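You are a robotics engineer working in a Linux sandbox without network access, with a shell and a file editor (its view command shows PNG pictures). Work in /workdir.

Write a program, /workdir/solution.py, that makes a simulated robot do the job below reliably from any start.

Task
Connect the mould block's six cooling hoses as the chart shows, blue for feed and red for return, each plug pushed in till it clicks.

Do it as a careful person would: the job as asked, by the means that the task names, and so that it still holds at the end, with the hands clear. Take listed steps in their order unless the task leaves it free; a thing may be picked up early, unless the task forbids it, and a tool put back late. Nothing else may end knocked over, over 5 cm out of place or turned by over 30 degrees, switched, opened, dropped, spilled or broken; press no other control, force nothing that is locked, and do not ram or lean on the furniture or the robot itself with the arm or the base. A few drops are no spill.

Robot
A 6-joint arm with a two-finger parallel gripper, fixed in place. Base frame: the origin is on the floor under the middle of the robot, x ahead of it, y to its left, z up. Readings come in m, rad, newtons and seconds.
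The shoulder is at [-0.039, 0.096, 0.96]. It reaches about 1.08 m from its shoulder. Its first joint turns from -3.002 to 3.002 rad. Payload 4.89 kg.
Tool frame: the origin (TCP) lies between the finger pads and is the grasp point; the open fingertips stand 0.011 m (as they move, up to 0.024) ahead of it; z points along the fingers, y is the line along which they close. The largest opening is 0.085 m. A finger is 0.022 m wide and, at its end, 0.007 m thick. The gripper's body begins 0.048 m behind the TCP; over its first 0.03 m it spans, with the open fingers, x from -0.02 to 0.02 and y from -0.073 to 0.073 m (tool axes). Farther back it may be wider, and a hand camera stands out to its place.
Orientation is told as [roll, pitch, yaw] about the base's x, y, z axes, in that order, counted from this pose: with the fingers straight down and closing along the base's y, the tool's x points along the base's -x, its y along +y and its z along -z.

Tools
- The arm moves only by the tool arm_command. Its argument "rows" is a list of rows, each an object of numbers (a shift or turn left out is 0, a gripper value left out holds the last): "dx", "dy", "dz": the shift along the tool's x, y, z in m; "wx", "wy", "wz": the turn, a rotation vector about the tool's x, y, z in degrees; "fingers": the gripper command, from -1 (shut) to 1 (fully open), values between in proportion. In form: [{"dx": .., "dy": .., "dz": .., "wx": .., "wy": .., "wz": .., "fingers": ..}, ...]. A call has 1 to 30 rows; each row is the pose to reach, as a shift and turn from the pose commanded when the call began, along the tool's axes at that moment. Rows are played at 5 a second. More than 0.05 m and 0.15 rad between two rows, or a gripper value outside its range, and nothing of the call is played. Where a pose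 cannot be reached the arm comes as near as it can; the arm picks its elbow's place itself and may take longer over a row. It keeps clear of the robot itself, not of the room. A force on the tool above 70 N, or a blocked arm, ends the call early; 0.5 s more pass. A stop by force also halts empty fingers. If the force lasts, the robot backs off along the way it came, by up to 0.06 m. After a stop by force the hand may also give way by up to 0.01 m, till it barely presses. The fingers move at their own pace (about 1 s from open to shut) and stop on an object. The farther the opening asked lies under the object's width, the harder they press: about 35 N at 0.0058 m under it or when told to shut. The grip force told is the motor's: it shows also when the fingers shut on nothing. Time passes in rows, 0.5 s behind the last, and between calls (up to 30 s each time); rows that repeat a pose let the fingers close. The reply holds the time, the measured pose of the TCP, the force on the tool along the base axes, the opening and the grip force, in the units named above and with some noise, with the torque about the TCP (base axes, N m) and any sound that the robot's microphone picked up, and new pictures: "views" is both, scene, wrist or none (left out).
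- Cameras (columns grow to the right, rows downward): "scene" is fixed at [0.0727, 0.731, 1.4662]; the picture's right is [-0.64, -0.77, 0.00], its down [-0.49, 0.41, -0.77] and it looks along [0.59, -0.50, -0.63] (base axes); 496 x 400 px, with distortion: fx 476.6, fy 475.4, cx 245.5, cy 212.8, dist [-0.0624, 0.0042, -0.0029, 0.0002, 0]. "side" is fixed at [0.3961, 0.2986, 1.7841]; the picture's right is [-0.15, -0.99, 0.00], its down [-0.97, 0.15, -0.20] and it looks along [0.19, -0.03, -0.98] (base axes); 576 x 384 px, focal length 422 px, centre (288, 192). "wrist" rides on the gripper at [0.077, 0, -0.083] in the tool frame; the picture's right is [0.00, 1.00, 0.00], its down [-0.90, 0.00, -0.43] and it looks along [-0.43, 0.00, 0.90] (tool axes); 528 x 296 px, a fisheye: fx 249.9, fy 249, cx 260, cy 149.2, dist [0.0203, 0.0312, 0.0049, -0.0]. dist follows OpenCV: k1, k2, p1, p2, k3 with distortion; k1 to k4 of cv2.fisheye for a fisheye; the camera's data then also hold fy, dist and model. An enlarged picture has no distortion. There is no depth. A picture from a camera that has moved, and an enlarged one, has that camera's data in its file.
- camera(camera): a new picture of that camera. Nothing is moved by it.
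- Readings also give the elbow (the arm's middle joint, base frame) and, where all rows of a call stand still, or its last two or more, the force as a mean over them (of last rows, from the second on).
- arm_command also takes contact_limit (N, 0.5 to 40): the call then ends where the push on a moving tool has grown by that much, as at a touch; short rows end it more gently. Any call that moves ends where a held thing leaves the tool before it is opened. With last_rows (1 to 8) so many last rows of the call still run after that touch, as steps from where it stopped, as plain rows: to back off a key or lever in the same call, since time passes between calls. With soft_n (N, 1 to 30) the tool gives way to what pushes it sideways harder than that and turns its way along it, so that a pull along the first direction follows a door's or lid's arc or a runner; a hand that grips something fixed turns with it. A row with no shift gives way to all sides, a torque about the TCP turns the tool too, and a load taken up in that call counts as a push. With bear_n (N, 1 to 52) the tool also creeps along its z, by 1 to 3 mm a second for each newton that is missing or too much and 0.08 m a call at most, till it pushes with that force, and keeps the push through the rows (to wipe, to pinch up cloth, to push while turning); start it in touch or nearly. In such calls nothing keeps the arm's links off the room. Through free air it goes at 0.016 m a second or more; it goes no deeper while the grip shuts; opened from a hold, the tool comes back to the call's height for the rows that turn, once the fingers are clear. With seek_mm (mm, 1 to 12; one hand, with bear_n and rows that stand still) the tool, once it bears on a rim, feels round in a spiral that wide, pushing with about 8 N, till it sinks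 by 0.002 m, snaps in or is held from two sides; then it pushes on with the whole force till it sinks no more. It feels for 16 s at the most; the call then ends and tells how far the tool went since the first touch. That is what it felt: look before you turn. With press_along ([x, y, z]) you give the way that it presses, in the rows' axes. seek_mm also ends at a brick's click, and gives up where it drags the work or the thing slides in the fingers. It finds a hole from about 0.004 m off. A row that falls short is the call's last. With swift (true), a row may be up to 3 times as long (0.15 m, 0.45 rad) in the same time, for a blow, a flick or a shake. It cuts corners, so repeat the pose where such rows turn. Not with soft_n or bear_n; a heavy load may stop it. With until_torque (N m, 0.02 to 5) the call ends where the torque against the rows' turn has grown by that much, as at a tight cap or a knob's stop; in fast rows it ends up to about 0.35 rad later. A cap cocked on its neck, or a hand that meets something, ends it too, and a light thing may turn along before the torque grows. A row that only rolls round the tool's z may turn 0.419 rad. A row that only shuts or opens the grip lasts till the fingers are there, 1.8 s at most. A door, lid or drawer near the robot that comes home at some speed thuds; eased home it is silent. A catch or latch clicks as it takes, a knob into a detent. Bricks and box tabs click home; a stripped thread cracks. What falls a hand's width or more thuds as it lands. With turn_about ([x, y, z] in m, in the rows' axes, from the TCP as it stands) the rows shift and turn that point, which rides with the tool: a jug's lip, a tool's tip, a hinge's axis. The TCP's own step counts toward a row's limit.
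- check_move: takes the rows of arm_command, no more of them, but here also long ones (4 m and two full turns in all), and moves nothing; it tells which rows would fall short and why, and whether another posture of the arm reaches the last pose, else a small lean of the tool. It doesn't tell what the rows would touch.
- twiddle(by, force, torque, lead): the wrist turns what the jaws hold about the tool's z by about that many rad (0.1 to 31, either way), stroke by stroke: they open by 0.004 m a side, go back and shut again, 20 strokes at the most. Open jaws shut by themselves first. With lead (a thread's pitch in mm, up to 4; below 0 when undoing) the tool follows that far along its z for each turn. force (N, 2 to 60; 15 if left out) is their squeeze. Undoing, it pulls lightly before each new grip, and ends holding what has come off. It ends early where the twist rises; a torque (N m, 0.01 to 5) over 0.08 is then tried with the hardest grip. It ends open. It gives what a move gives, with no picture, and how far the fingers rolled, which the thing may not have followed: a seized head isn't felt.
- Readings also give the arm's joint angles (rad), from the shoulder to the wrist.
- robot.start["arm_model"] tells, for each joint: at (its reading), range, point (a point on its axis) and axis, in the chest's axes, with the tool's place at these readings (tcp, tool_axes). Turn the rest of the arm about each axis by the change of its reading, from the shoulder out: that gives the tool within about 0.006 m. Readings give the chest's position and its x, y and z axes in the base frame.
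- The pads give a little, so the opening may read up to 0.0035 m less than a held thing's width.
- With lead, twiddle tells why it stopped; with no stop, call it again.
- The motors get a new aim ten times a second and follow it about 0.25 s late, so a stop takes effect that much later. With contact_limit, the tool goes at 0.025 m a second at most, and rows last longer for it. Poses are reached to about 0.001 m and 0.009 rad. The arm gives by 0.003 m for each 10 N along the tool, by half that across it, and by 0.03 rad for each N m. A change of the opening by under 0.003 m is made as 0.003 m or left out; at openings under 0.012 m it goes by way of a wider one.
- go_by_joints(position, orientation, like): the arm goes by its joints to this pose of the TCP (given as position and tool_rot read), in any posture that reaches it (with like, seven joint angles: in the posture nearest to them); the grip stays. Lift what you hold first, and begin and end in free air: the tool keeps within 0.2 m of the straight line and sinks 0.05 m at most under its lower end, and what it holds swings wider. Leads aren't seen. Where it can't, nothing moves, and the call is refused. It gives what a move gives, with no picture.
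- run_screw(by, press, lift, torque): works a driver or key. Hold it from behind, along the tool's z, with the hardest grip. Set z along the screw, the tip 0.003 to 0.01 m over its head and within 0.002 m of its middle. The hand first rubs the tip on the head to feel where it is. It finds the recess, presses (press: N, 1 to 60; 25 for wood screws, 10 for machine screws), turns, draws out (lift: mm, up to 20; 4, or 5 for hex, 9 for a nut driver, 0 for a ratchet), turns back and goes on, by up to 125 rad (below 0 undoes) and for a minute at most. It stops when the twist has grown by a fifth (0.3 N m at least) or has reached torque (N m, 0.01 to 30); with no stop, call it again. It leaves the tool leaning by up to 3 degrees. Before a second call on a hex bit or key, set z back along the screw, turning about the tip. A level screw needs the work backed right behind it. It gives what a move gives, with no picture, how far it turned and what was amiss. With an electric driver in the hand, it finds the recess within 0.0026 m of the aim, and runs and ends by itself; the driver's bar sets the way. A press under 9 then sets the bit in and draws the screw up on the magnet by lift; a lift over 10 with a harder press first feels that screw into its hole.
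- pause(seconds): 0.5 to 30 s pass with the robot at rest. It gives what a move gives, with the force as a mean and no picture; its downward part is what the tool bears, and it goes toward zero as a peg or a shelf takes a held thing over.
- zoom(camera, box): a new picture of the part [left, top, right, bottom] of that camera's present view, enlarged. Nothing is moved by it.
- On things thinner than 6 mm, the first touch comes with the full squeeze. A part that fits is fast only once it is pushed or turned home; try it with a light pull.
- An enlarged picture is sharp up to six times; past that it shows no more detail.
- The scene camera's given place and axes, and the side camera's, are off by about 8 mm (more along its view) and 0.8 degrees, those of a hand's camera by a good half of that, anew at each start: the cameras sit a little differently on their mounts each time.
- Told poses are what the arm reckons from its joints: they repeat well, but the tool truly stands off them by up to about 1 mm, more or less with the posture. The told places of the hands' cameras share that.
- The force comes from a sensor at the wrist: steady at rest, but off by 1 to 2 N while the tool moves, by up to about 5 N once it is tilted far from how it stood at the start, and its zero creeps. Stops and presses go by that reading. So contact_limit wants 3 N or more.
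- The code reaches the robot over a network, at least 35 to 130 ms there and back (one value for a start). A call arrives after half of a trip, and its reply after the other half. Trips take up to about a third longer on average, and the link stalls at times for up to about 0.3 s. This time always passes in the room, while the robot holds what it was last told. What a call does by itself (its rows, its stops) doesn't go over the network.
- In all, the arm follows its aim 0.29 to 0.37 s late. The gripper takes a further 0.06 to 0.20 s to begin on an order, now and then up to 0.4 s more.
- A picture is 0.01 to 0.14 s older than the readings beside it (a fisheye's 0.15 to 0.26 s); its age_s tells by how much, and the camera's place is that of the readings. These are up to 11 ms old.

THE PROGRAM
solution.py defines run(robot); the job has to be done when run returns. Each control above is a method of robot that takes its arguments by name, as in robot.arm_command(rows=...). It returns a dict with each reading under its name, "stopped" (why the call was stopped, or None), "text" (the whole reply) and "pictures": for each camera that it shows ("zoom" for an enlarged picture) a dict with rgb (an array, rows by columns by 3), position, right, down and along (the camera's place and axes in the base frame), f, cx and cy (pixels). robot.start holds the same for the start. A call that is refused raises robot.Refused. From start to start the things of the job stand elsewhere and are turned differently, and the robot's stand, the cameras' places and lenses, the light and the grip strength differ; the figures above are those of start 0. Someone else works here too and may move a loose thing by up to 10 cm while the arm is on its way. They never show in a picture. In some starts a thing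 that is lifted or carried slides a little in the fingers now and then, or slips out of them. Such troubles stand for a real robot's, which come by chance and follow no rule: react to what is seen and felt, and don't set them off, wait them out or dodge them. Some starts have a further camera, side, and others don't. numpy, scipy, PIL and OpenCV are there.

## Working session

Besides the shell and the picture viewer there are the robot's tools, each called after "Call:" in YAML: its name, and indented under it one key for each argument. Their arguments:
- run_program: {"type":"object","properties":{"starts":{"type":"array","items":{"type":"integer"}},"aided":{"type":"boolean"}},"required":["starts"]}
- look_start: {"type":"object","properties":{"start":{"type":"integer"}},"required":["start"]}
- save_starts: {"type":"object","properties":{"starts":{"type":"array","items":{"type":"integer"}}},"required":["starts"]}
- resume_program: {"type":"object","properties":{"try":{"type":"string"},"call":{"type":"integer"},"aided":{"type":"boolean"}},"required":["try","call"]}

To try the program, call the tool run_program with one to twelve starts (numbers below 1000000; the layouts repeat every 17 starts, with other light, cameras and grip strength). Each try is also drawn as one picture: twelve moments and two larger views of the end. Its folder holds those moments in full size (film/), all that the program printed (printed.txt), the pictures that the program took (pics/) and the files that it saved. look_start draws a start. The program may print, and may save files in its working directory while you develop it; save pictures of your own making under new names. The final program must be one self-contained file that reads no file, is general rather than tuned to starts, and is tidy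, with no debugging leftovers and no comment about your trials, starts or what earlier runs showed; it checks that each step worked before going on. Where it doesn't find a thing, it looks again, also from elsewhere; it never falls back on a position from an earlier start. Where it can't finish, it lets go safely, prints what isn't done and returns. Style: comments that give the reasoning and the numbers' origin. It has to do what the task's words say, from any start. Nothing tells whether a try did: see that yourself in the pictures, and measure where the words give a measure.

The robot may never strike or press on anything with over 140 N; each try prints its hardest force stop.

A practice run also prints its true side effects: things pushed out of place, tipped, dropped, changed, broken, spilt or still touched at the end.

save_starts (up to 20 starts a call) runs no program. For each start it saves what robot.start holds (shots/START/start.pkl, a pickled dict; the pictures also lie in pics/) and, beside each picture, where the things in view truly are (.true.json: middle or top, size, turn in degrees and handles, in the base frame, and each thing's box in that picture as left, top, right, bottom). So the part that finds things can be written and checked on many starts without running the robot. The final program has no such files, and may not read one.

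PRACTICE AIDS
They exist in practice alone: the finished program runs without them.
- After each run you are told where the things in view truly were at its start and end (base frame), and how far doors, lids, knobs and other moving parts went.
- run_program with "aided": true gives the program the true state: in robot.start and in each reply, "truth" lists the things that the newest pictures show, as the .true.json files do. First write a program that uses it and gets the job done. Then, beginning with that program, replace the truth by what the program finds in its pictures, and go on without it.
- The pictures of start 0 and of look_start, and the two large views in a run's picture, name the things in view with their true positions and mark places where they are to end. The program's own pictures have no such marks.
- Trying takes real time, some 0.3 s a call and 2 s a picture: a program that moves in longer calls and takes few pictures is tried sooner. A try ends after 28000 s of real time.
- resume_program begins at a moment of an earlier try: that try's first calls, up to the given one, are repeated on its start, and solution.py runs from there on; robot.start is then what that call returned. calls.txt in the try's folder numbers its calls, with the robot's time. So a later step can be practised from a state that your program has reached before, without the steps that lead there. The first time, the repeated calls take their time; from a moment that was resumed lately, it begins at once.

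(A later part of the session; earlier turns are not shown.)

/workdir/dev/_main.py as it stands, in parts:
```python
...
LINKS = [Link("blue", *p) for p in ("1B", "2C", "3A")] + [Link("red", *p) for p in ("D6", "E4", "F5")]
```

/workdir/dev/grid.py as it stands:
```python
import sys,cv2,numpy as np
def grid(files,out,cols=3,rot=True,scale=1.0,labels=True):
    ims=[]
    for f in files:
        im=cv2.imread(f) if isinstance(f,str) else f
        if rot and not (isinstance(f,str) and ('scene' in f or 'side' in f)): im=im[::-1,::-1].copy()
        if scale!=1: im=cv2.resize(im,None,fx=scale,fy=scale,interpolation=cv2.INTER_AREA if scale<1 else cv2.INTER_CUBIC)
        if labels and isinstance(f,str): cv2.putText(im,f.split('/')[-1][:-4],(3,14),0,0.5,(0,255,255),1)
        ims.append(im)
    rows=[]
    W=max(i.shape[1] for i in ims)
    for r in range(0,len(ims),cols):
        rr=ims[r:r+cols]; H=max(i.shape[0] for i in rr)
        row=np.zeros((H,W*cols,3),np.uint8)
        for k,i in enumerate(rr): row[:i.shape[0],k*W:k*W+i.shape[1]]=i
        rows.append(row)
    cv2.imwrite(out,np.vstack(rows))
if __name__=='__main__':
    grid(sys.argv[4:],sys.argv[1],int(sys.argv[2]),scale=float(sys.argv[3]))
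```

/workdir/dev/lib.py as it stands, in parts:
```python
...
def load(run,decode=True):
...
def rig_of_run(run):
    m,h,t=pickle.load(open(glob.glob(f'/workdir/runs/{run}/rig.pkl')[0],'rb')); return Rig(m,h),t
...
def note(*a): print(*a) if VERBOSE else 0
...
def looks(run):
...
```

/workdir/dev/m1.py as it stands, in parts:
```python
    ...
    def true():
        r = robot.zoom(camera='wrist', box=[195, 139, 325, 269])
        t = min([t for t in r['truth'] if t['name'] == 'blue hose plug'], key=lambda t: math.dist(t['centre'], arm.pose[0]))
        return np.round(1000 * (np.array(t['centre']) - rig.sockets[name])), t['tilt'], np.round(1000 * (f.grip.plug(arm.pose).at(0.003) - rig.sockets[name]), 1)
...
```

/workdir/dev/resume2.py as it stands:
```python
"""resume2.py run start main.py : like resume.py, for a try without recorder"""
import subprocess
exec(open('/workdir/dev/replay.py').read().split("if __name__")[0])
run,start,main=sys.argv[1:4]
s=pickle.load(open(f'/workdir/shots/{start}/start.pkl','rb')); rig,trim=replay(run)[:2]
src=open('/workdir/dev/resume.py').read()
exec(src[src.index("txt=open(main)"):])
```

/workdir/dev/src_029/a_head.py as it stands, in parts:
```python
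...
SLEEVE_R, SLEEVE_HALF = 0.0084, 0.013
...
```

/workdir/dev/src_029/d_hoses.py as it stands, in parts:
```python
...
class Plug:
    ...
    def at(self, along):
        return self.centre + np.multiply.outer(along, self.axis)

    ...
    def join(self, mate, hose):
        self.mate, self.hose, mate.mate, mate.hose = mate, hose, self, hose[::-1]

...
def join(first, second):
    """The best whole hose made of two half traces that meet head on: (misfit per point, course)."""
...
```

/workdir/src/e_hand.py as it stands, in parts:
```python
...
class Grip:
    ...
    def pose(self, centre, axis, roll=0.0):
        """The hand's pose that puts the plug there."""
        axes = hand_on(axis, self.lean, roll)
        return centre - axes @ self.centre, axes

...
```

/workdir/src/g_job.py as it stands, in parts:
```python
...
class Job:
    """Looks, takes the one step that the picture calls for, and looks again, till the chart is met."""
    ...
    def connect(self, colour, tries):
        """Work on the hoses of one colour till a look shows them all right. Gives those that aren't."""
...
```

View /workdir/view/g.png

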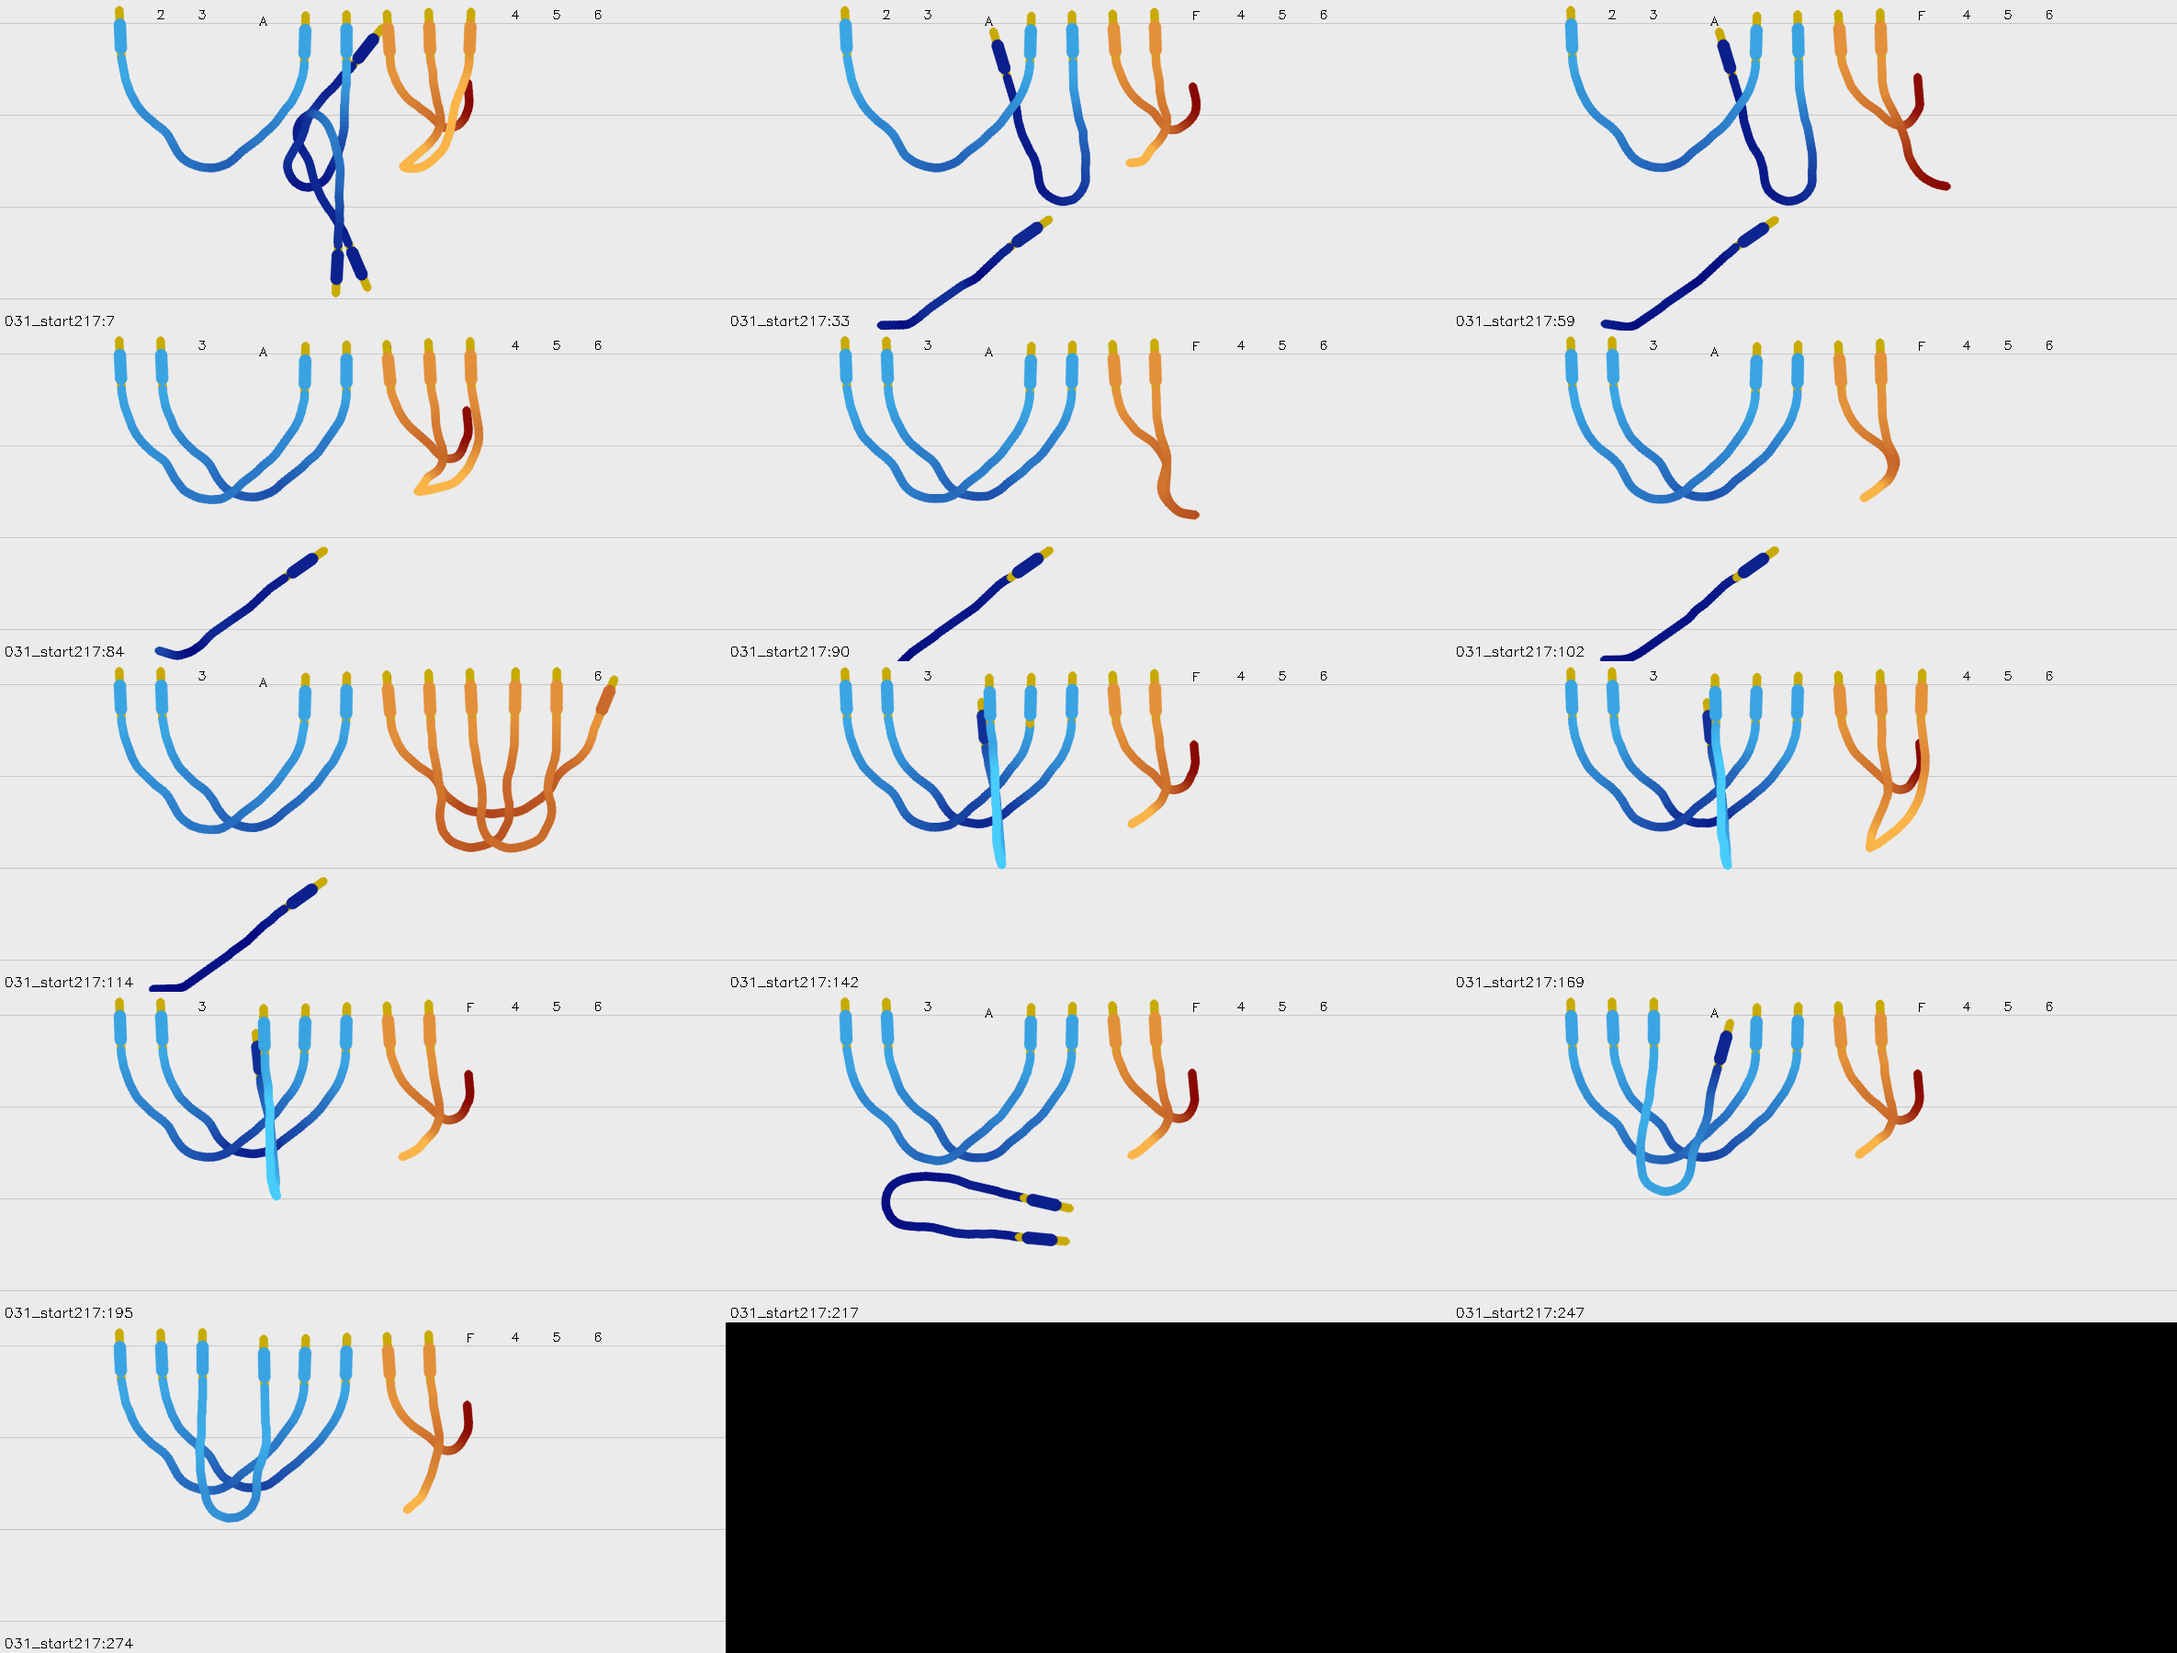

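```bash
cd /workdir && grep -n "proud" src/*.py; sed -n '/^def find_hoses/,/^# ---/p' src/d_hoses.py | head -80; cat > dev/t_proud.py <<'E'
exec(open('/workdir/dev/lib.py').read())
VERBOSE=False
import re
allv=[]
for d in sorted(glob.glob('/workdir/runs/02[4-6]*/looks.pkl')+glob.glob('/workdir/runs/031*/looks.pkl')):
    run=d.split('/')[-2]; rig,_=rig_of_run(run); v={}
    for n,k,P in looks(run):
        for p in P:
            if p.socket and p.mate: v.setdefault(p.socket,[]).append(1000*(rig.sockets[p.socket]-p.at(SLEEVE_HALF))@rig.inward[p.socket])
    print(run,' '.join(f'{s}:{np.median(v[s]):.1f}/{max(v[s]):.1f}' for s in '123ABCDEF456' if s in v))
E
python3 dev/t_proud.py; grep -h "PUSH" runs/02[0-6]*/notes.txt | cut -c1-60 | tr '\n' ';'
```

```text
src/d_hoses.py:14:        self.proud = 0.0                     # the gap there between sleeve and face
src/d_hoses.py:176:    tries = np.array([(proud, 0, dip) for proud in np.arange(0, 0.014, 0.002) for dip in (0, -0.1)])
src/d_hoses.py:184:    plug.socket, plug.proud = name, x[0]
src/g_job.py:8:FLUSH = 0.0013                   # a sleeve is seen to 0.7 mm; one that the catch hasn't taken stands 3 mm proud
src/g_job.py:136:        note('PUSH', plug.socket, round(plug.proud * 1000, 1))  #D
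src/g_job.py:146:            if plug.socket not in self.clicked or plug.proud > FLUSH:
def find_hoses(rig, views, believed):
    plugs = find_plugs(rig, views)
    return [plug for colour in ("blue", "red")
            for plug in pair_up(rig, views, [p for p in plugs if p.colour == colour], colour, believed)]
024_start34 1:-0.0/0.5 2:-0.4/0.3 3:0.2/0.2 A:-0.1/0.2 B:-0.2/0.6 C:0.2/0.4 D:0.5/0.7 E:0.5/0.8 F:0.3/0.5 4:0.0/0.1 5:0.2/0.3 6:0.3/0.5
024_start36 1:0.6/1.8 2:0.5/0.7 3:0.4/0.4 A:0.3/0.4 B:0.3/1.1 C:-0.1/0.4 D:0.6/0.8 E:0.4/0.7 F:0.8/1.3 4:0.3/0.6 5:0.2/0.2 6:0.4/0.8
024_start37 1:-0.1/0.2 2:-0.2/0.1 3:0.2/0.3 A:-0.6/-0.6 B:-0.1/0.2 C:-0.1/0.4 D:0.3/1.1 E:0.5/0.9 F:0.8/6.1 4:0.4/0.8 5:0.2/0.5 6:0.3/0.8
024_start38 1:0.6/1.2 2:0.5/0.8 3:0.6/0.7 A:0.3/0.3 B:0.5/0.8 C:0.3/0.4 D:0.6/0.9 E:0.5/1.0 F:0.3/0.5 4:0.3/0.5 5:0.3/0.8 6:0.5/1.0
024_start42 1:0.0/0.2 2:-0.1/0.3 3:0.2/0.2 A:-0.6/-0.4 B:-0.2/-0.0 C:-0.3/-0.2 D:0.1/0.6 E:-0.3/-0.1 F:-0.4/-0.3 4:-0.2/-0.2 5:-0.4/-0.3 6:0.1/0.4
024_start44 1:0.5/0.6 2:0.2/0.3 3:0.2/0.5 A:0.0/0.0 B:0.2/0.4 C:0.2/0.4 D:0.5/0.8 E:0.1/0.4 F:0.1/0.3 4:0.3/0.4 5:0.5/0.6 6:0.4/0.7
024_start49 1:-0.0/0.3 2:-0.3/0.1 3:-0.1/-0.1 A:0.0/0.2 B:-0.1/0.4 C:0.0/0.2 D:0.3/0.9 E:0.3/0.8 F:0.1/0.1 4:0.7/1.0 5:-0.1/0.0 6:0.2/0.4
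024_start57 1:-0.2/0.0 2:0.0/0.2 3:-0.0/-0.0 A:-0.1/0.3 B:0.2/0.4 C:0.2/0.4 D:0.3/1.1 E:0.1/0.4 F:-0.2/-0.1 4:0.1/0.2 5:-0.1/-0.1 6:0.1/0.3
024_start58 1:-0.0/0.2 2:-0.3/-0.1 3:-0.2/-0.2 A:-0.0/-0.0 B:-0.5/-0.3 C:-0.6/-0.6 D:0.0/0.3 E:-0.2/0.1 F:-0.2/-0.1 4:-0.2/0.1 5:-0.5/-0.2 6:-0.1/0.4
024_start64 1:0.1/0.4 2:-0.2/0.4 3:0.0/0.0 A:-0.3/-0.2 B:-0.1/0.2 C:-0.1/-0.0 D:0.3/0.7 E:0.1/0.3 F:0.1/0.3 4:0.2/0.4 5:0.2/0.4 6:0.4/0.8
025_start103 1:0.3/0.4 2:0.3/0.4 3:0.3/0.4 A:0.2/0.2 B:0.3/0.4 C:0.1/0.2 D:0.6/0.8 E:0.2/0.7 F:0.9/1.0 4:0.4/0.7 5:0.4/0.5 6:0.4/0.6
025_start105 1:0.6/0.8 2:0.3/0.4 3:-0.0/-0.0 A:-0.1/-0.0 B:0.2/0.3 C:-0.1/0.1 D:0.6/1.2 E:0.3/0.5 F:0.4/0.5 4:0.1/0.2 5:0.4/0.4 6:0.4/0.6
025_start107 1:0.1/0.4 2:-0.2/0.5 3:-0.3/-0.0 A:0.0/0.0 B:-0.1/0.3 C:0.2/0.2 D:0.6/1.5 E:0.3/0.7 F:0.5/0.7 4:0.4/0.6 5:0.3/0.4 6:0.5/0.8
025_start109 1:0.4/0.6 2:0.4/0.7 3:0.5/0.5 A:0.4/1.0 B:0.4/1.1 C:0.2/0.6 D:0.9/1.3 E:0.5/0.8 F:0.8/0.9 4:0.6/0.8 5:0.5/0.7 6:0.5/0.9
025_start111 1:0.2/0.5 2:0.2/0.6 3:0.3/0.3 A:0.0/0.2 B:0.1/0.2 C:0.1/0.3 D:0.5/0.9 E:0.0/0.5 F:0.1/0.2 4:0.5/0.7 5:0.3/0.4 6:0.5/0.7
025_start113 1:-0.2/0.1 2:-0.2/0.2 3:-0.1/0.1 A:-0.1/0.1 B:0.0/0.1 C:-0.4/-0.1 D:0.4/1.3 E:-0.2/-0.1 F:-0.3/-0.0 4:-0.1/-0.0 5:-0.3/-0.3 6:-0.0/0.3
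025_start114 1:0.3/0.4 2:0.6/0.6 3:0.2/0.2 A:0.2/0.2 B:0.1/0.6 C:0.1/0.4 D:0.5/0.6 E:0.3/0.5 F:0.3/0.3 4:0.3/0.5 5:-0.0/0.0 6:0.5/0.7
025_start115 1:-0.2/0.3 2:-0.2/-0.0 3:-0.1/0.0 A:-0.3/-0.3 B:-0.1/0.2 C:-0.2/-0.1 D:0.3/0.8 E:-0.1/0.2 F:-0.0/0.2 4:-0.2/0.5 5:-0.4/0.1 6:-0.1/0.2
025_start116 1:-0.1/0.5 2:-0.3/-0.3 3:-0.6/-0.4 A:-0.4/-0.1 B:-0.1/0.3 C:-0.3/0.2 D:0.2/0.7 E:-0.3/0.5 F:0.0/0.1 4:-0.1/0.5 5:-0.4/-0.2 6:-0.1/0.5
025_start118 1:0.9/1.2 2:0.6/0.9 3:0.5/0.6 A:1.0/1.2 B:0.5/0.7 C:0.5/0.7 D:1.0/1.4 E:0.3/0.6 F:0.3/0.4 4:0.4/0.5 5:0.2/0.2 6:0.3/0.5
026_start0 1:-0.6/0.2 2:-0.4/0.5 3:-0.8/-0.8 A:-0.9/-0.8 B:-0.8/-0.4 C:-0.7/-0.7 D:0.0/0.5 E:-0.3/-0.1 F:-0.2/-0.1 4:-0.6/-0.5 5:-0.5/-0.5 6:-0.3/0.1
026_start1 1:-0.2/0.1 2:-0.1/0.1 3:-0.4/0.0 A:-0.4/-0.2 B:-0.3/0.2 C:-0.2/-0.1 D:0.1/0.5 E:-0.4/-0.1 F:-0.2/-0.1 4:-0.1/0.1 5:-0.0/0.1 6:0.3/0.7
026_start11 1:0.0/0.4 2:-0.0/0.2 3:-0.2/0.3 A:-0.0/-0.0 B:-0.3/0.3 C:-0.3/0.2 D:1.9/4.7 E:-0.0/0.3 F:-0.0/0.0 4:-0.0/0.0 5:-0.3/-0.2 6:0.2/0.3
026_start2 1:-0.3/0.2 2:-0.6/-0.4 3:-0.7/-0.7 A:-0.8/-0.7 B:-0.4/-0.2 C:-0.6/-0.2 D:0.1/4.1 E:-0.1/0.1 F:-0.1/0.2 4:-0.2/-0.0 5:-0.3/-0.3 6:-0.1/0.1
026_start4 1:-0.2/0.2 2:-0.1/0.1 3:-0.6/-0.6 A:-0.6/-0.4 B:-0.3/0.2 C:-0.1/0.1 D:0.4/0.7 E:0.8/1.1 F:0.5/0.5 4:0.7/0.9 5:0.5/0.7 6:0.6/0.9
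026_start6 1:-1.0/-0.8 2:-0.8/-0.7 3:-1.3/-1.3 A:-1.0/-1.0 B:-0.7/-0.6 C:-0.8/-0.4 D:-0.6/0.4 E:-0.5/-0.2 F:-0.2/-0.2 4:-0.7/-0.5 5:-0.7/-0.6 6:-0.7/-0.5
026_start8 1:0.1/0.2 2:-0.2/0.2 3:0.4/0.4 A:-0.2/0.3 B:-0.1/0.3 C:-0.2/0.4 D:0.2/0.9 E:-0.1/0.2 F:-0.3/-0.1 4:0.0/0.1 5:-0.0/0.0 6:-0.0/0.3
026_start9 1:-0.5/-0.1 2:-0.1/0.1 3:-0.4/-0.1 A:-0.6/-0.6 B:-0.5/-0.4 C:-0.6/-0.5 D:0.3/0.6 E:-0.3/0.2 F:-0.2/-0.2 4:0.0/0.5 5:-0.0/-0.0 6:0.3/0.8
031_start217 1:1.1/1.3 2:0.9/1.3 3:0.5/0.6 A:0.5/0.6 B:0.9/1.2 C:0.8/1.0 D:1.0/1.4 E:0.6/0.8 F:1.0/1.6 4:1.1/1.1 5:1.1/1.1
[157] PUSH F 1.7;[264] PUSH 6 1.5;[308] PUSH 2 4.8;[220] PUSH F 5.5;[264] PUSH 1 1.8;[356] PUSH F 6.1;[588] PUSH D 1.4;[116] PUSH D 4.1;
```

```bash
cd /workdir && for s in 212 221 222 217; do python3 dev/replay.py 029_start$s 0 1400 | cut -c1-900; done
```

```text
F2 F4 F6 F8 F10 F12 F14 F16 W18 N25 H36 W45 N52 H60 W70 N77 H88 W99 N106 H114 W124 N131 H142 W152 N159 H167 W178 W184 N191 H202 W213 N220 H229 W240 N247 H258 W268 N275 H283 W294 W300 W320 N327 H338 W348 W354 W360 W366 N373 H381 H393 W397 W403 W409 W415 W421 W427 W433 W439 W445 W451 N458 W471 N478 H489 W499 W517 N524 H533 W544 W550 W556 W562 W568
F2 F4 F6 F8 F10 F12 F14 F16 W18 N25 H37 W48 W66 N73 W88 N95 H106 W116 N123 H132 W142 W162 W182 N189 H200 W210 N217 H225 W235 W255 N262 H273 W283 N290 H298 W309 W315 N322 H333 W344 N351 H359 W369 N376 H387 W398 N405 H413 W423 N430 H441 W452 N459 H467 W477 W483
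F2 F4 F6 F8 F10 F12 F14 F16 W18 N25 H36 W47 N54 H62 W71 N78 H89 W100 N107 H115 W125 N132 H143 W153 N160 H168 W179 N186 H192 H202 W206 W212 N219 H230 W241 N248 H256 W266 N273 H284 W296 N303 H311 W321 N328 H339 W349 N356 H364 W374 W380 N387 H393 H403 W407 N414 H420 H430 W434 N441 H447 H457 W461 W467
F2 F4 F6 F8 F10 F12 F14 F16 W18 N25 H36 W47 N54 H60 H68 W72 N79 H87 W97 N104 H115 W125 N132 H140 W150 N157 H163 H173 W177 W197 N204 H215 W226 N233 H239 H249 W253 N260 H266 H275 W279 N286 H292 H300 W304 N311 H317 H325 W329 N336 H344 W354 W360 N367 H378 W389 N396 H404 W414 N421 H434 W445 W458 W471 N478 H484 H493 W497 N504 H510 H520 W524 N531 H537 H546 W550 W563 N570 H576 H585 W589 N596 W612 W632 W638 W644 W650 W656 W662 N669 H680 W690 N697
```

```bash
cd /workdir && cat > dev/t_edge.py <<'E'
exec(open('/workdir/dev/lib.py').read())
VERBOSE=False
import re
for d in sorted(glob.glob('/workdir/runs/02[1-6]*/looks.pkl')+glob.glob('/workdir/runs/03*/looks.pkl')):
    run=d.split('/')[-2]; notes=open(f'/workdir/runs/{run}/notes.txt').read()
    ns=[int(n) for n in re.findall(r'^\[(\d+)\] place',notes,re.M)]
    if not ns: continue
    rig,_=rig_of_run(run); L=load(run,False); K=looks(run)
    for n in ns:
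        nx=next(((m,P) for m,k,P in K if m>n),None)
        if nx is None: continue
        S=[(np.array(o['position']),o['width']) for m,name,a,o in L if n<=m<nx[0] and name=='arm_command']
        S=list(itertools.takewhile(lambda s:s[1]<0.015,S))
        if not S or max(p[2] for p,w in S)<rig.bench+0.3: continue
        c=lambda p:(round(1000*(rig.middle-p)@rig.ahead),round(1000*(p-rig.middle)@rig.left))
        high=[p for p,w in S if p[2]>rig.bench+0.3]
        near=min([p for p in nx[1] if not p.socket],key=lambda p:cdist(p.hose,[S[-1][0]]).min())
        print(run,n,'w',round(S[0][1]*1000),'lift',c(high[0]),'spot',c(high[-1]),'down',c(S[-1][0]),'-> plugs',c(near.centre),c(near.mate.centre) if near.mate else None,'most out',max(c(q)[0] for q in near.hose))
E
python3 dev/t_edge.py; python3 - <<'E'
import json,glob
print([ (t.get('name'),t) for t in json.load(open('/workdir/shots/217/pics/000_scene.true.json')) if 'hose' not in str(t.get('name'))][:12] if isinstance(json.load(open('/workdir/shots/217/pics/000_scene.true.json')),list) else list(json.load(open('/workdir/shots/217/pics/000_scene.true.json')).keys()))
E
```

```text
021_start41 130 w 6 lift (318, -61) spot (231, -71) down (250, -40) -> plugs (139, 17) (133, -4) most out 297
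021_start41 151 w 6 lift (200, -24) spot (199, -15) down (175, -38) -> plugs (142, 26) (125, 10) most out 269
021_start41 299 w 6 lift (263, 106) spot (250, 172) down (219, 151) -> plugs (166, 254) (150, 241) most out 286
021_start41 322 w 6 lift (287, 124) spot (245, 27) down (221, 52) -> plugs (118, -31) (129, -48) most out 270
021_start41 343 w 6 lift (268, 168) spot (246, 143) down (271, 168) -> plugs (183, 270) (170, 252) most out 290
021_start41 365 w 6 lift (228, 155) spot (241, 147) down (207, 139) -> plugs (205, 263) (186, 253) most out 257
021_start41 387 w 6 lift (170, 14) spot (205, 7) down (226, 37) -> plugs (176, 83) (147, 53) most out 294
021_start41 460 w 6 lift (241, 160) spot (227, 165) down (253, 187) -> plugs (170, 257) (190, 269) most out 292
021_start41 482 w 6 lift (251, 195) spot (200, 203) down (229, 227) -> plugs (168, 306) (147, 292) most out 263
021_start47 257 w 6 lift (194, 143) spot (232, -15) down (262, 4) -> plugs (191, 99) (165, 81) most out 281
021_start47 352 w 6 lift (327, 146) spot (243, 141) down (207, 133) -> plugs (216, 237) (187, 232) most out 260
021_start48 134 w 6 lift (302, -17) spot (238, -146) down (271, -137) -> plugs (209, -37) (224, -24) most out 332
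021_start48 155 w 6 lift (251, -105) spot (245, -100) down (208, -102) -> plugs (227, -24) (201, -25) most out 266
021_start48 177 w 6 lift (246, -85) spot (218, -92) down (251, -84) -> plugs (235, -23) (214, -30) most out 279
021_start50 135 w 6 lift (331, -104) spot (250, -142) down (214, -136) -> plugs (267, -35) (251, -23) most out 256
021_start50 157 w 6 lift (338, -91) spot (214, -89) down (248, -80) -> plugs (230, -22) (212, -30) most out 282
023_start48 13 w 6 lift (244, -96) spot (268, -87) down (208, -90) -> plugs (246, -19) (201, -23) most out 267
023_start48 33 w 6 lift (252, -82) spot (261, -86) down (259, -86) -> plugs (207, -33) (244, -31) most out 274
023_start48 53 w 6 lift (269, -142) spot (179, -156) down (264, -134) -> plugs (132, -72) (246, -22) most out 275
023_start48 73 w 6 lift (200, -159) spot (232, -11) down (277, -35) -> plugs (192, -109) (202, -126) most out 340
023_start48 94 w 6 lift (252, -58) spot (177, -197) down (237, -193) -> plugs (190, -121) (226, -116) most out 255
023_start48 114 w 6 lift (194, -175) spot (260, -89) down (260, -89) -> plugs (267, -151) (235, -139) most out 325
023_start48 134 w 6 lift (289, -92) spot (169, -74) down (259, -80) -> plugs (254, -143) (199, -139) most out 270
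023_start48 154 w 6 lift (259, -82) spot (211, -76) down (260, -81) -> plugs (219, -144) (253, -145) most out 271
023_start48 175 w 6 lift (217, -69) spot (271, -192) down (210, -188) -> plugs (207, -264) (243, -264) most out 261
023_start48 195 w 6 lift (208, -212) spot (210, -210) down (209, -211) -> plugs (212, -262) (250, -250) most out 236
023_start48 216 w 6 lift (316, -149) spot (216, -113) down (263, -188) -> plugs (159, -233) (156, -211) most out 316
023_start48 235 w 6 lift (262, -189) spot (264, -150) down (216, -152) -> plugs (189, -260) (271, -275) most out 285
023_start48 256 w 6 lift (210, -183) spot (269, -190) down (209, -185) -> plugs (239, -263) (202, -263) most out 262
023_start48 276 w 6 lift (246, -207) spot (259, -208) down (258, -209) -> plugs (269, -271) (239, -259) most out 332
023_start48 296 w 6 lift (292, -213) spot (168, -191) down (259, -200) -> plugs (208, -260) (253, -263) most out 271
023_start48 316 w 6 lift (212, -189) spot (261, -195) down (210, -192) -> plugs (249, -260) (207, -263) most out 260
024_start34 141 w 6 lift (237, -59) spot (174, -151) down (233, -207) -> plugs (143, -230) (171, -263) most out 285
024_start36 139 w 6 lift (180, -1) spot (172, -73) down (251, -65) -> plugs (244, -15) (189, -32) most out 280
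024_start37 138 w 6 lift (231, -228) spot (216, -221) down (202, -300) -> plugs (129, -240) (123, -292) most out 287
024_start37 261 w 6 lift (234, -60) spot (152, -42) down (230, -62) -> plugs (226, -112) (162, -109) most out 261
024_start37 498 w 6 lift (291, 100) spot (311, 2) down (230, -13) -> plugs (216, 109) (236, 107) most out 279
024_start37 517 w 6 lift (258, 42) spot (190, 17) down (265, 42) -> plugs (251, 107) (185, 90) most out 287
024_start38 139 w 6 lift (284, -200) spot (231, -220) down (212, -296) -> plugs (110, -247) (123, -229) most out 244
024_start38 158 w 6 lift (168, -276) spot (290, -234) down (213, -209) -> plugs (196, -272) (236, -281) most out 289
024_start42 304 w 6 lift (236, 223) spot (282, 214) down (202, 212) -> plugs (268, 148) (195, 147) most out 266
024_start49 321 w 6 lift (240, 243) spot (192, 232) down (173, 325) -> plugs (111, 258) (102, 322) most out 279
024_start57 138 w 6 lift (289, -168) spot (182, -326) down (174, -243) -> plugs (130, -294) (122, -249) most out 290
024_start57 326 w 6 lift (275, 83) spot (291, 19) down (212, 23) -> plugs (233, 114) (212, 110) most out 271
024_start58 136 w 6 lift (314, -57) spot (206, -104) down (248, -34) -> plugs (140, 12) (142, -10) most out 303
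024_start58 155 w 6 lift (245, -32) spot (269, -19) down (206, -68) -> plugs (122, 7) (198, 73) most out 278
024_start58 312 w 6 lift (280, 87) spot (254, 305) down (247, 273) -> plugs (108, 244) (102, 277) most out 273
024_start58 389 w 6 lift (221, 116) spot (187, 139) down (253, 95) -> plugs (185, 11) (149, 44) most out 287
024_start64 137 w 6 lift (223, -16) spot (193, -102) down (273, -97) -> plugs (223, -49) (272, -45) most out 284
024_start64 268 w 6 lift (264, 101) spot (311, 184) down (233, 164) -> plugs (136, 89) (124, 108) most out 284
024_start64 422 w 6 lift (324, 124) spot (184, 142) down (249, 95) -> plugs (185, 18) (147, 55) most out 288
025_start105 140 w 6 lift (264, -241) spot (273, -245) down (232, -313) -> plugs (122, -293) (124, -238) most out 285
025_start105 326 w 6 lift (288, 102) spot (310, 0) down (232, -11) -> plugs (237, 110) (218, 111) most out 285
025_start105 345 w 6 lift (226, 12) spot (310, 9) down (231, 15) -> plugs (226, 112) (275, 107) most out 283
025_start107 137 w 6 lift (167, -20) spot (181, -85) down (258, -72) -> plugs (207, -26) (250, -17) most out 280
025_start109 138 w 6 lift (289, -55) spot (180, -79) down (230, -16) -> plugs (141, 7) (159, 44) most out 293
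025_start109 290 w 6 lift (277, 73) spot (251, 306) down (237, 266) -> plugs (103, 240) (103, 262) most out 269
025_start109 311 w 6 lift (205, 116) spot (170, 154) down (241, 120) -> plugs (190, 26) (151, 51) most out 267
025_start109 385 w 6 lift (190, 234) spot (280, 219) down (199, 221) -> plugs (200, 292) (257, 285) most out 255
025_start109 516 w 6 lift (353, 193) spot (227, 91) down (169, 35) -> plugs (139, 71) (171, 106) most out 268
025_start111 136 w 6 lift (188, -68) spot (172, -137) down (254, -144) -> plugs (214, -198) (251, -203) most out 269
025_start114 139 w 6 lift (326, -72) spot (287, -68) down (207, -78) -> plugs (254, -184) (236, -193) most out 244
025_start115 139 w 6 lift (233, -15) spot (197, -109) down (275, -107) -> plugs (273, -46) (231, -51) most out 288
025_start115 271 w 6 lift (195, 146) spot (196, -45) down (261, 2) -> plugs (151, 69) (190, 101) most out 278
025_start115 346 w 6 lift (327, 151) spot (170, 98) down (242, 138) -> plugs (188, 234) (133, 196) most out 260
025_start116 137 w 6 lift (272, -23) spot (181, -117) down (262, -110) -> plugs (260, -21) (226, -26) most out 277
025_start118 137 w 6 lift (295, -42) spot (183, -90) down (262, -84) -> plugs (227, -27) (259, -23) most out 277
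026_start0 157 w 6 lift (261, -45) spot (260, -45) down (260, -45) -> plugs (256, -96) (183, -58) most out 318
026_start2 197 w 6 lift (181, 1) spot (174, -73) down (253, -66) -> plugs (250, -15) (187, -29) most out 274
026_start4 140 w 6 lift (286, -198) spot (232, -217) down (214, -296) -> plugs (112, -247) (125, -229) most out 245
026_start4 159 w 6 lift (182, -282) spot (293, -221) down (218, -195) -> plugs (239, -279) (198, -272) most out 288
026_start6 238 w 6 lift (186, -211) spot (248, -269) down (189, -210) -> plugs (141, -258) (172, -287) most out 284
026_start6 433 w 6 lift (291, 138) spot (188, 50) down (266, 59) -> plugs (259, 139) (204, 131) most out 273
026_start8 333 w 6 lift (283, 184) spot (176, 240) down (255, 234) -> plugs (256, 142) (214, 144) most out 258
031_start217 16 w 6 lift (267, 30) spot (313, 144) down (237, 117) -> plugs (226, 71) None most out 324
['time_s', 'things']
```

```bash
cd /workdir && cat > dev/m_tangle.py <<'E'
def main(robot, arm, rig):
    job = Job(arm, rig, LINKS)
    job.clicked = list("D6E4F5B1") + CLICKED
    go = arm.go
    def filmed(*poses, **kw):
        done = go(*poses, **kw)
        if job.fitter.grip and arm.width < 0.01:
            robot.camera(camera="scene"); note('at', round(1000 * (rig.middle - arm.pose[0]) @ rig.ahead), round(1000 * (arm.pose[0] - rig.middle) @ rig.left), round(1000 * (arm.pose[0][2] - rig.bench)))
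        return done
    arm.go = filmed
    global MOST_STEPS
    MOST_STEPS = 1
    print(job.connect("blue", Counter({LINKS[2]: 1})))
CLICKED = []
E
python3 dev/resume2.py 029_start217 217 dev/m_tangle.py
```

```text
1763 lines
```

Call:
resume_program:
  try: "029_start217"
  call: 611
  aided: true

```text
start 217: the program ran to its end; ended at 1283 s after 32 calls; force stops 0; side effects: none; picture: runs/032_start217/film.png
truly, at the start (base frame, m): blue hose middle [0.473, 0.462, 0.745]; blue hose plug middle [0.571, 0.504, 0.748], turned 100.0 degrees; blue hose plug middle [0.579, 0.455, 0.748], turned 100.0 degrees; blue hose middle [0.464, 0.33, 0.748]; blue hose plug middle [0.559, 0.379, 0.749], turned 104.0 degrees; blue hose plug middle [0.57, 0.334, 0.748], turned 106.0 degrees; blue hose middle [0.489, 0.317, 0.754]; blue hose plug middle [0.519, 0.218, 0.749], turned -156.0 degrees; blue hose plug middle [0.495, 0.218, 0.75], turned 171.0 degrees; red hose middle [0.534, 0.154, 0.745]; red hose plug middle [0.635, 0.185, 0.748], turned 94.0 degrees; red hose plug middle [0.638, 0.135, 0.748], turned 94.0 degrees; red hose middle [0.472, 0.068, 0.745]; red hose plug middle [0.577, 0.079, 0.748], turned 83.0 degrees; red hose plug middle [0.571, 0.029, 0.748], turned 82.0 degrees; red hose middle [0.479, -0.023, 0.745]
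truly, at the end (base frame, m): blue hose middle [0.603, 0.365, 0.777]; blue hose plug middle [0.697, 0.464, 0.788], turned 92.0 degrees; blue hose plug middle [0.691, 0.264, 0.788], turned 89.0 degrees; blue hose middle [0.457, 0.397, 0.746]; blue hose plug middle [0.409, 0.308, 0.749], turned 160.0 degrees; blue hose plug middle [0.387, 0.325, 0.751], turned 127.0 degrees; blue hose middle [0.473, 0.386, 0.751]; blue hose plug middle [0.544, 0.467, 0.749], turned -27.0 degrees; blue hose plug middle [0.491, 0.491, 0.749], turned -27.0 degrees; red hose middle [0.594, 0.035, 0.779]; red hose plug middle [0.696, 0.083, 0.788], turned 92.0 degrees; red hose plug middle [0.697, -0.01, 0.788], turned 90.0 degrees; red hose middle [0.609, 0.057, 0.775]; red hose plug middle [0.693, 0.172, 0.788], turned 94.0 degrees; red hose plug middle [0.697, -0.054, 0.788], turned 88.0 degrees; red hose middle [0.594, 0.08, 0.777]
[Link(colour='blue', left='2', right='C'), Link(colour='blue', left='3', right='A')]
```

```bash
cd /workdir && cut -c1-230 runs/032_start217/notes.txt; cat > dev/scenes.py <<'E'
exec(open('/workdir/dev/lib.py').read())
F=sorted(glob.glob(f'/workdir/runs/{sys.argv[1]}/pics/*scene*.png'),key=lambda p:int(p.split('/')[-1].split('_')[0]))
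a,b=(int(x) for x in sys.argv[2:4])
grid([cv2.imread(p) for p in F[a:b]],'view/g.png',3,rot=False); print(len(F))
E
python3 dev/scenes.py 032_start217 0 9
```

```text
[7] LOOK b1B boo boo rD? rEF
[7]   option 2 [0.4686 0.2823 0.7517] cost 35.4 taking 15.0 landing -0.08 14.6 ridden 20.4 outlook 0.0
[7]   option C [0.5236 0.5393 0.7513] cost 29.1 taking 15.0 landing 0.11 7.6 ridden 14.1 outlook 0.0
[7]   option C [0.4404 0.289  0.7503] cost 33.4 taking 15.0 landing 0.11 7.6 ridden 18.4 outlook 0.0
[7]   option 2 [0.5016 0.5405 0.7488] cost 26.5 taking 15.0 landing -0.08 14.6 ridden 10.4 outlook 0.0
[7] FIRST 2 [0.5016 0.5405 0.7488] -0.08
[7] ASIDE [0.5016 0.5405 0.7488] hose hold 11.3 0.101 [0.5044 0.4416 0.7667] 0.1 ([np.float64(0.20500000000000002)], [])
[11] descent False -1.5 [-0.1 -0.6  1.4]
[13] place (np.float64(9.8), array([-57.629 , -42.469 , -22.3892]), -0.37)
[17] at 201 243 362
[19] at 232 243 472
[21] at 190 159 362
[23] at 258 201 96
[24]     t=1267.1 F=[-0.5, -1.2, 4.5] w=0.0059 stopped in row 15: the force on the tool changed by as much as was asked; the commanded pose now lies on the row's line, as far along as the tool got
[25] at 257 201 33
[33] LOOK b1B boo boo rD? rE?
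5
```

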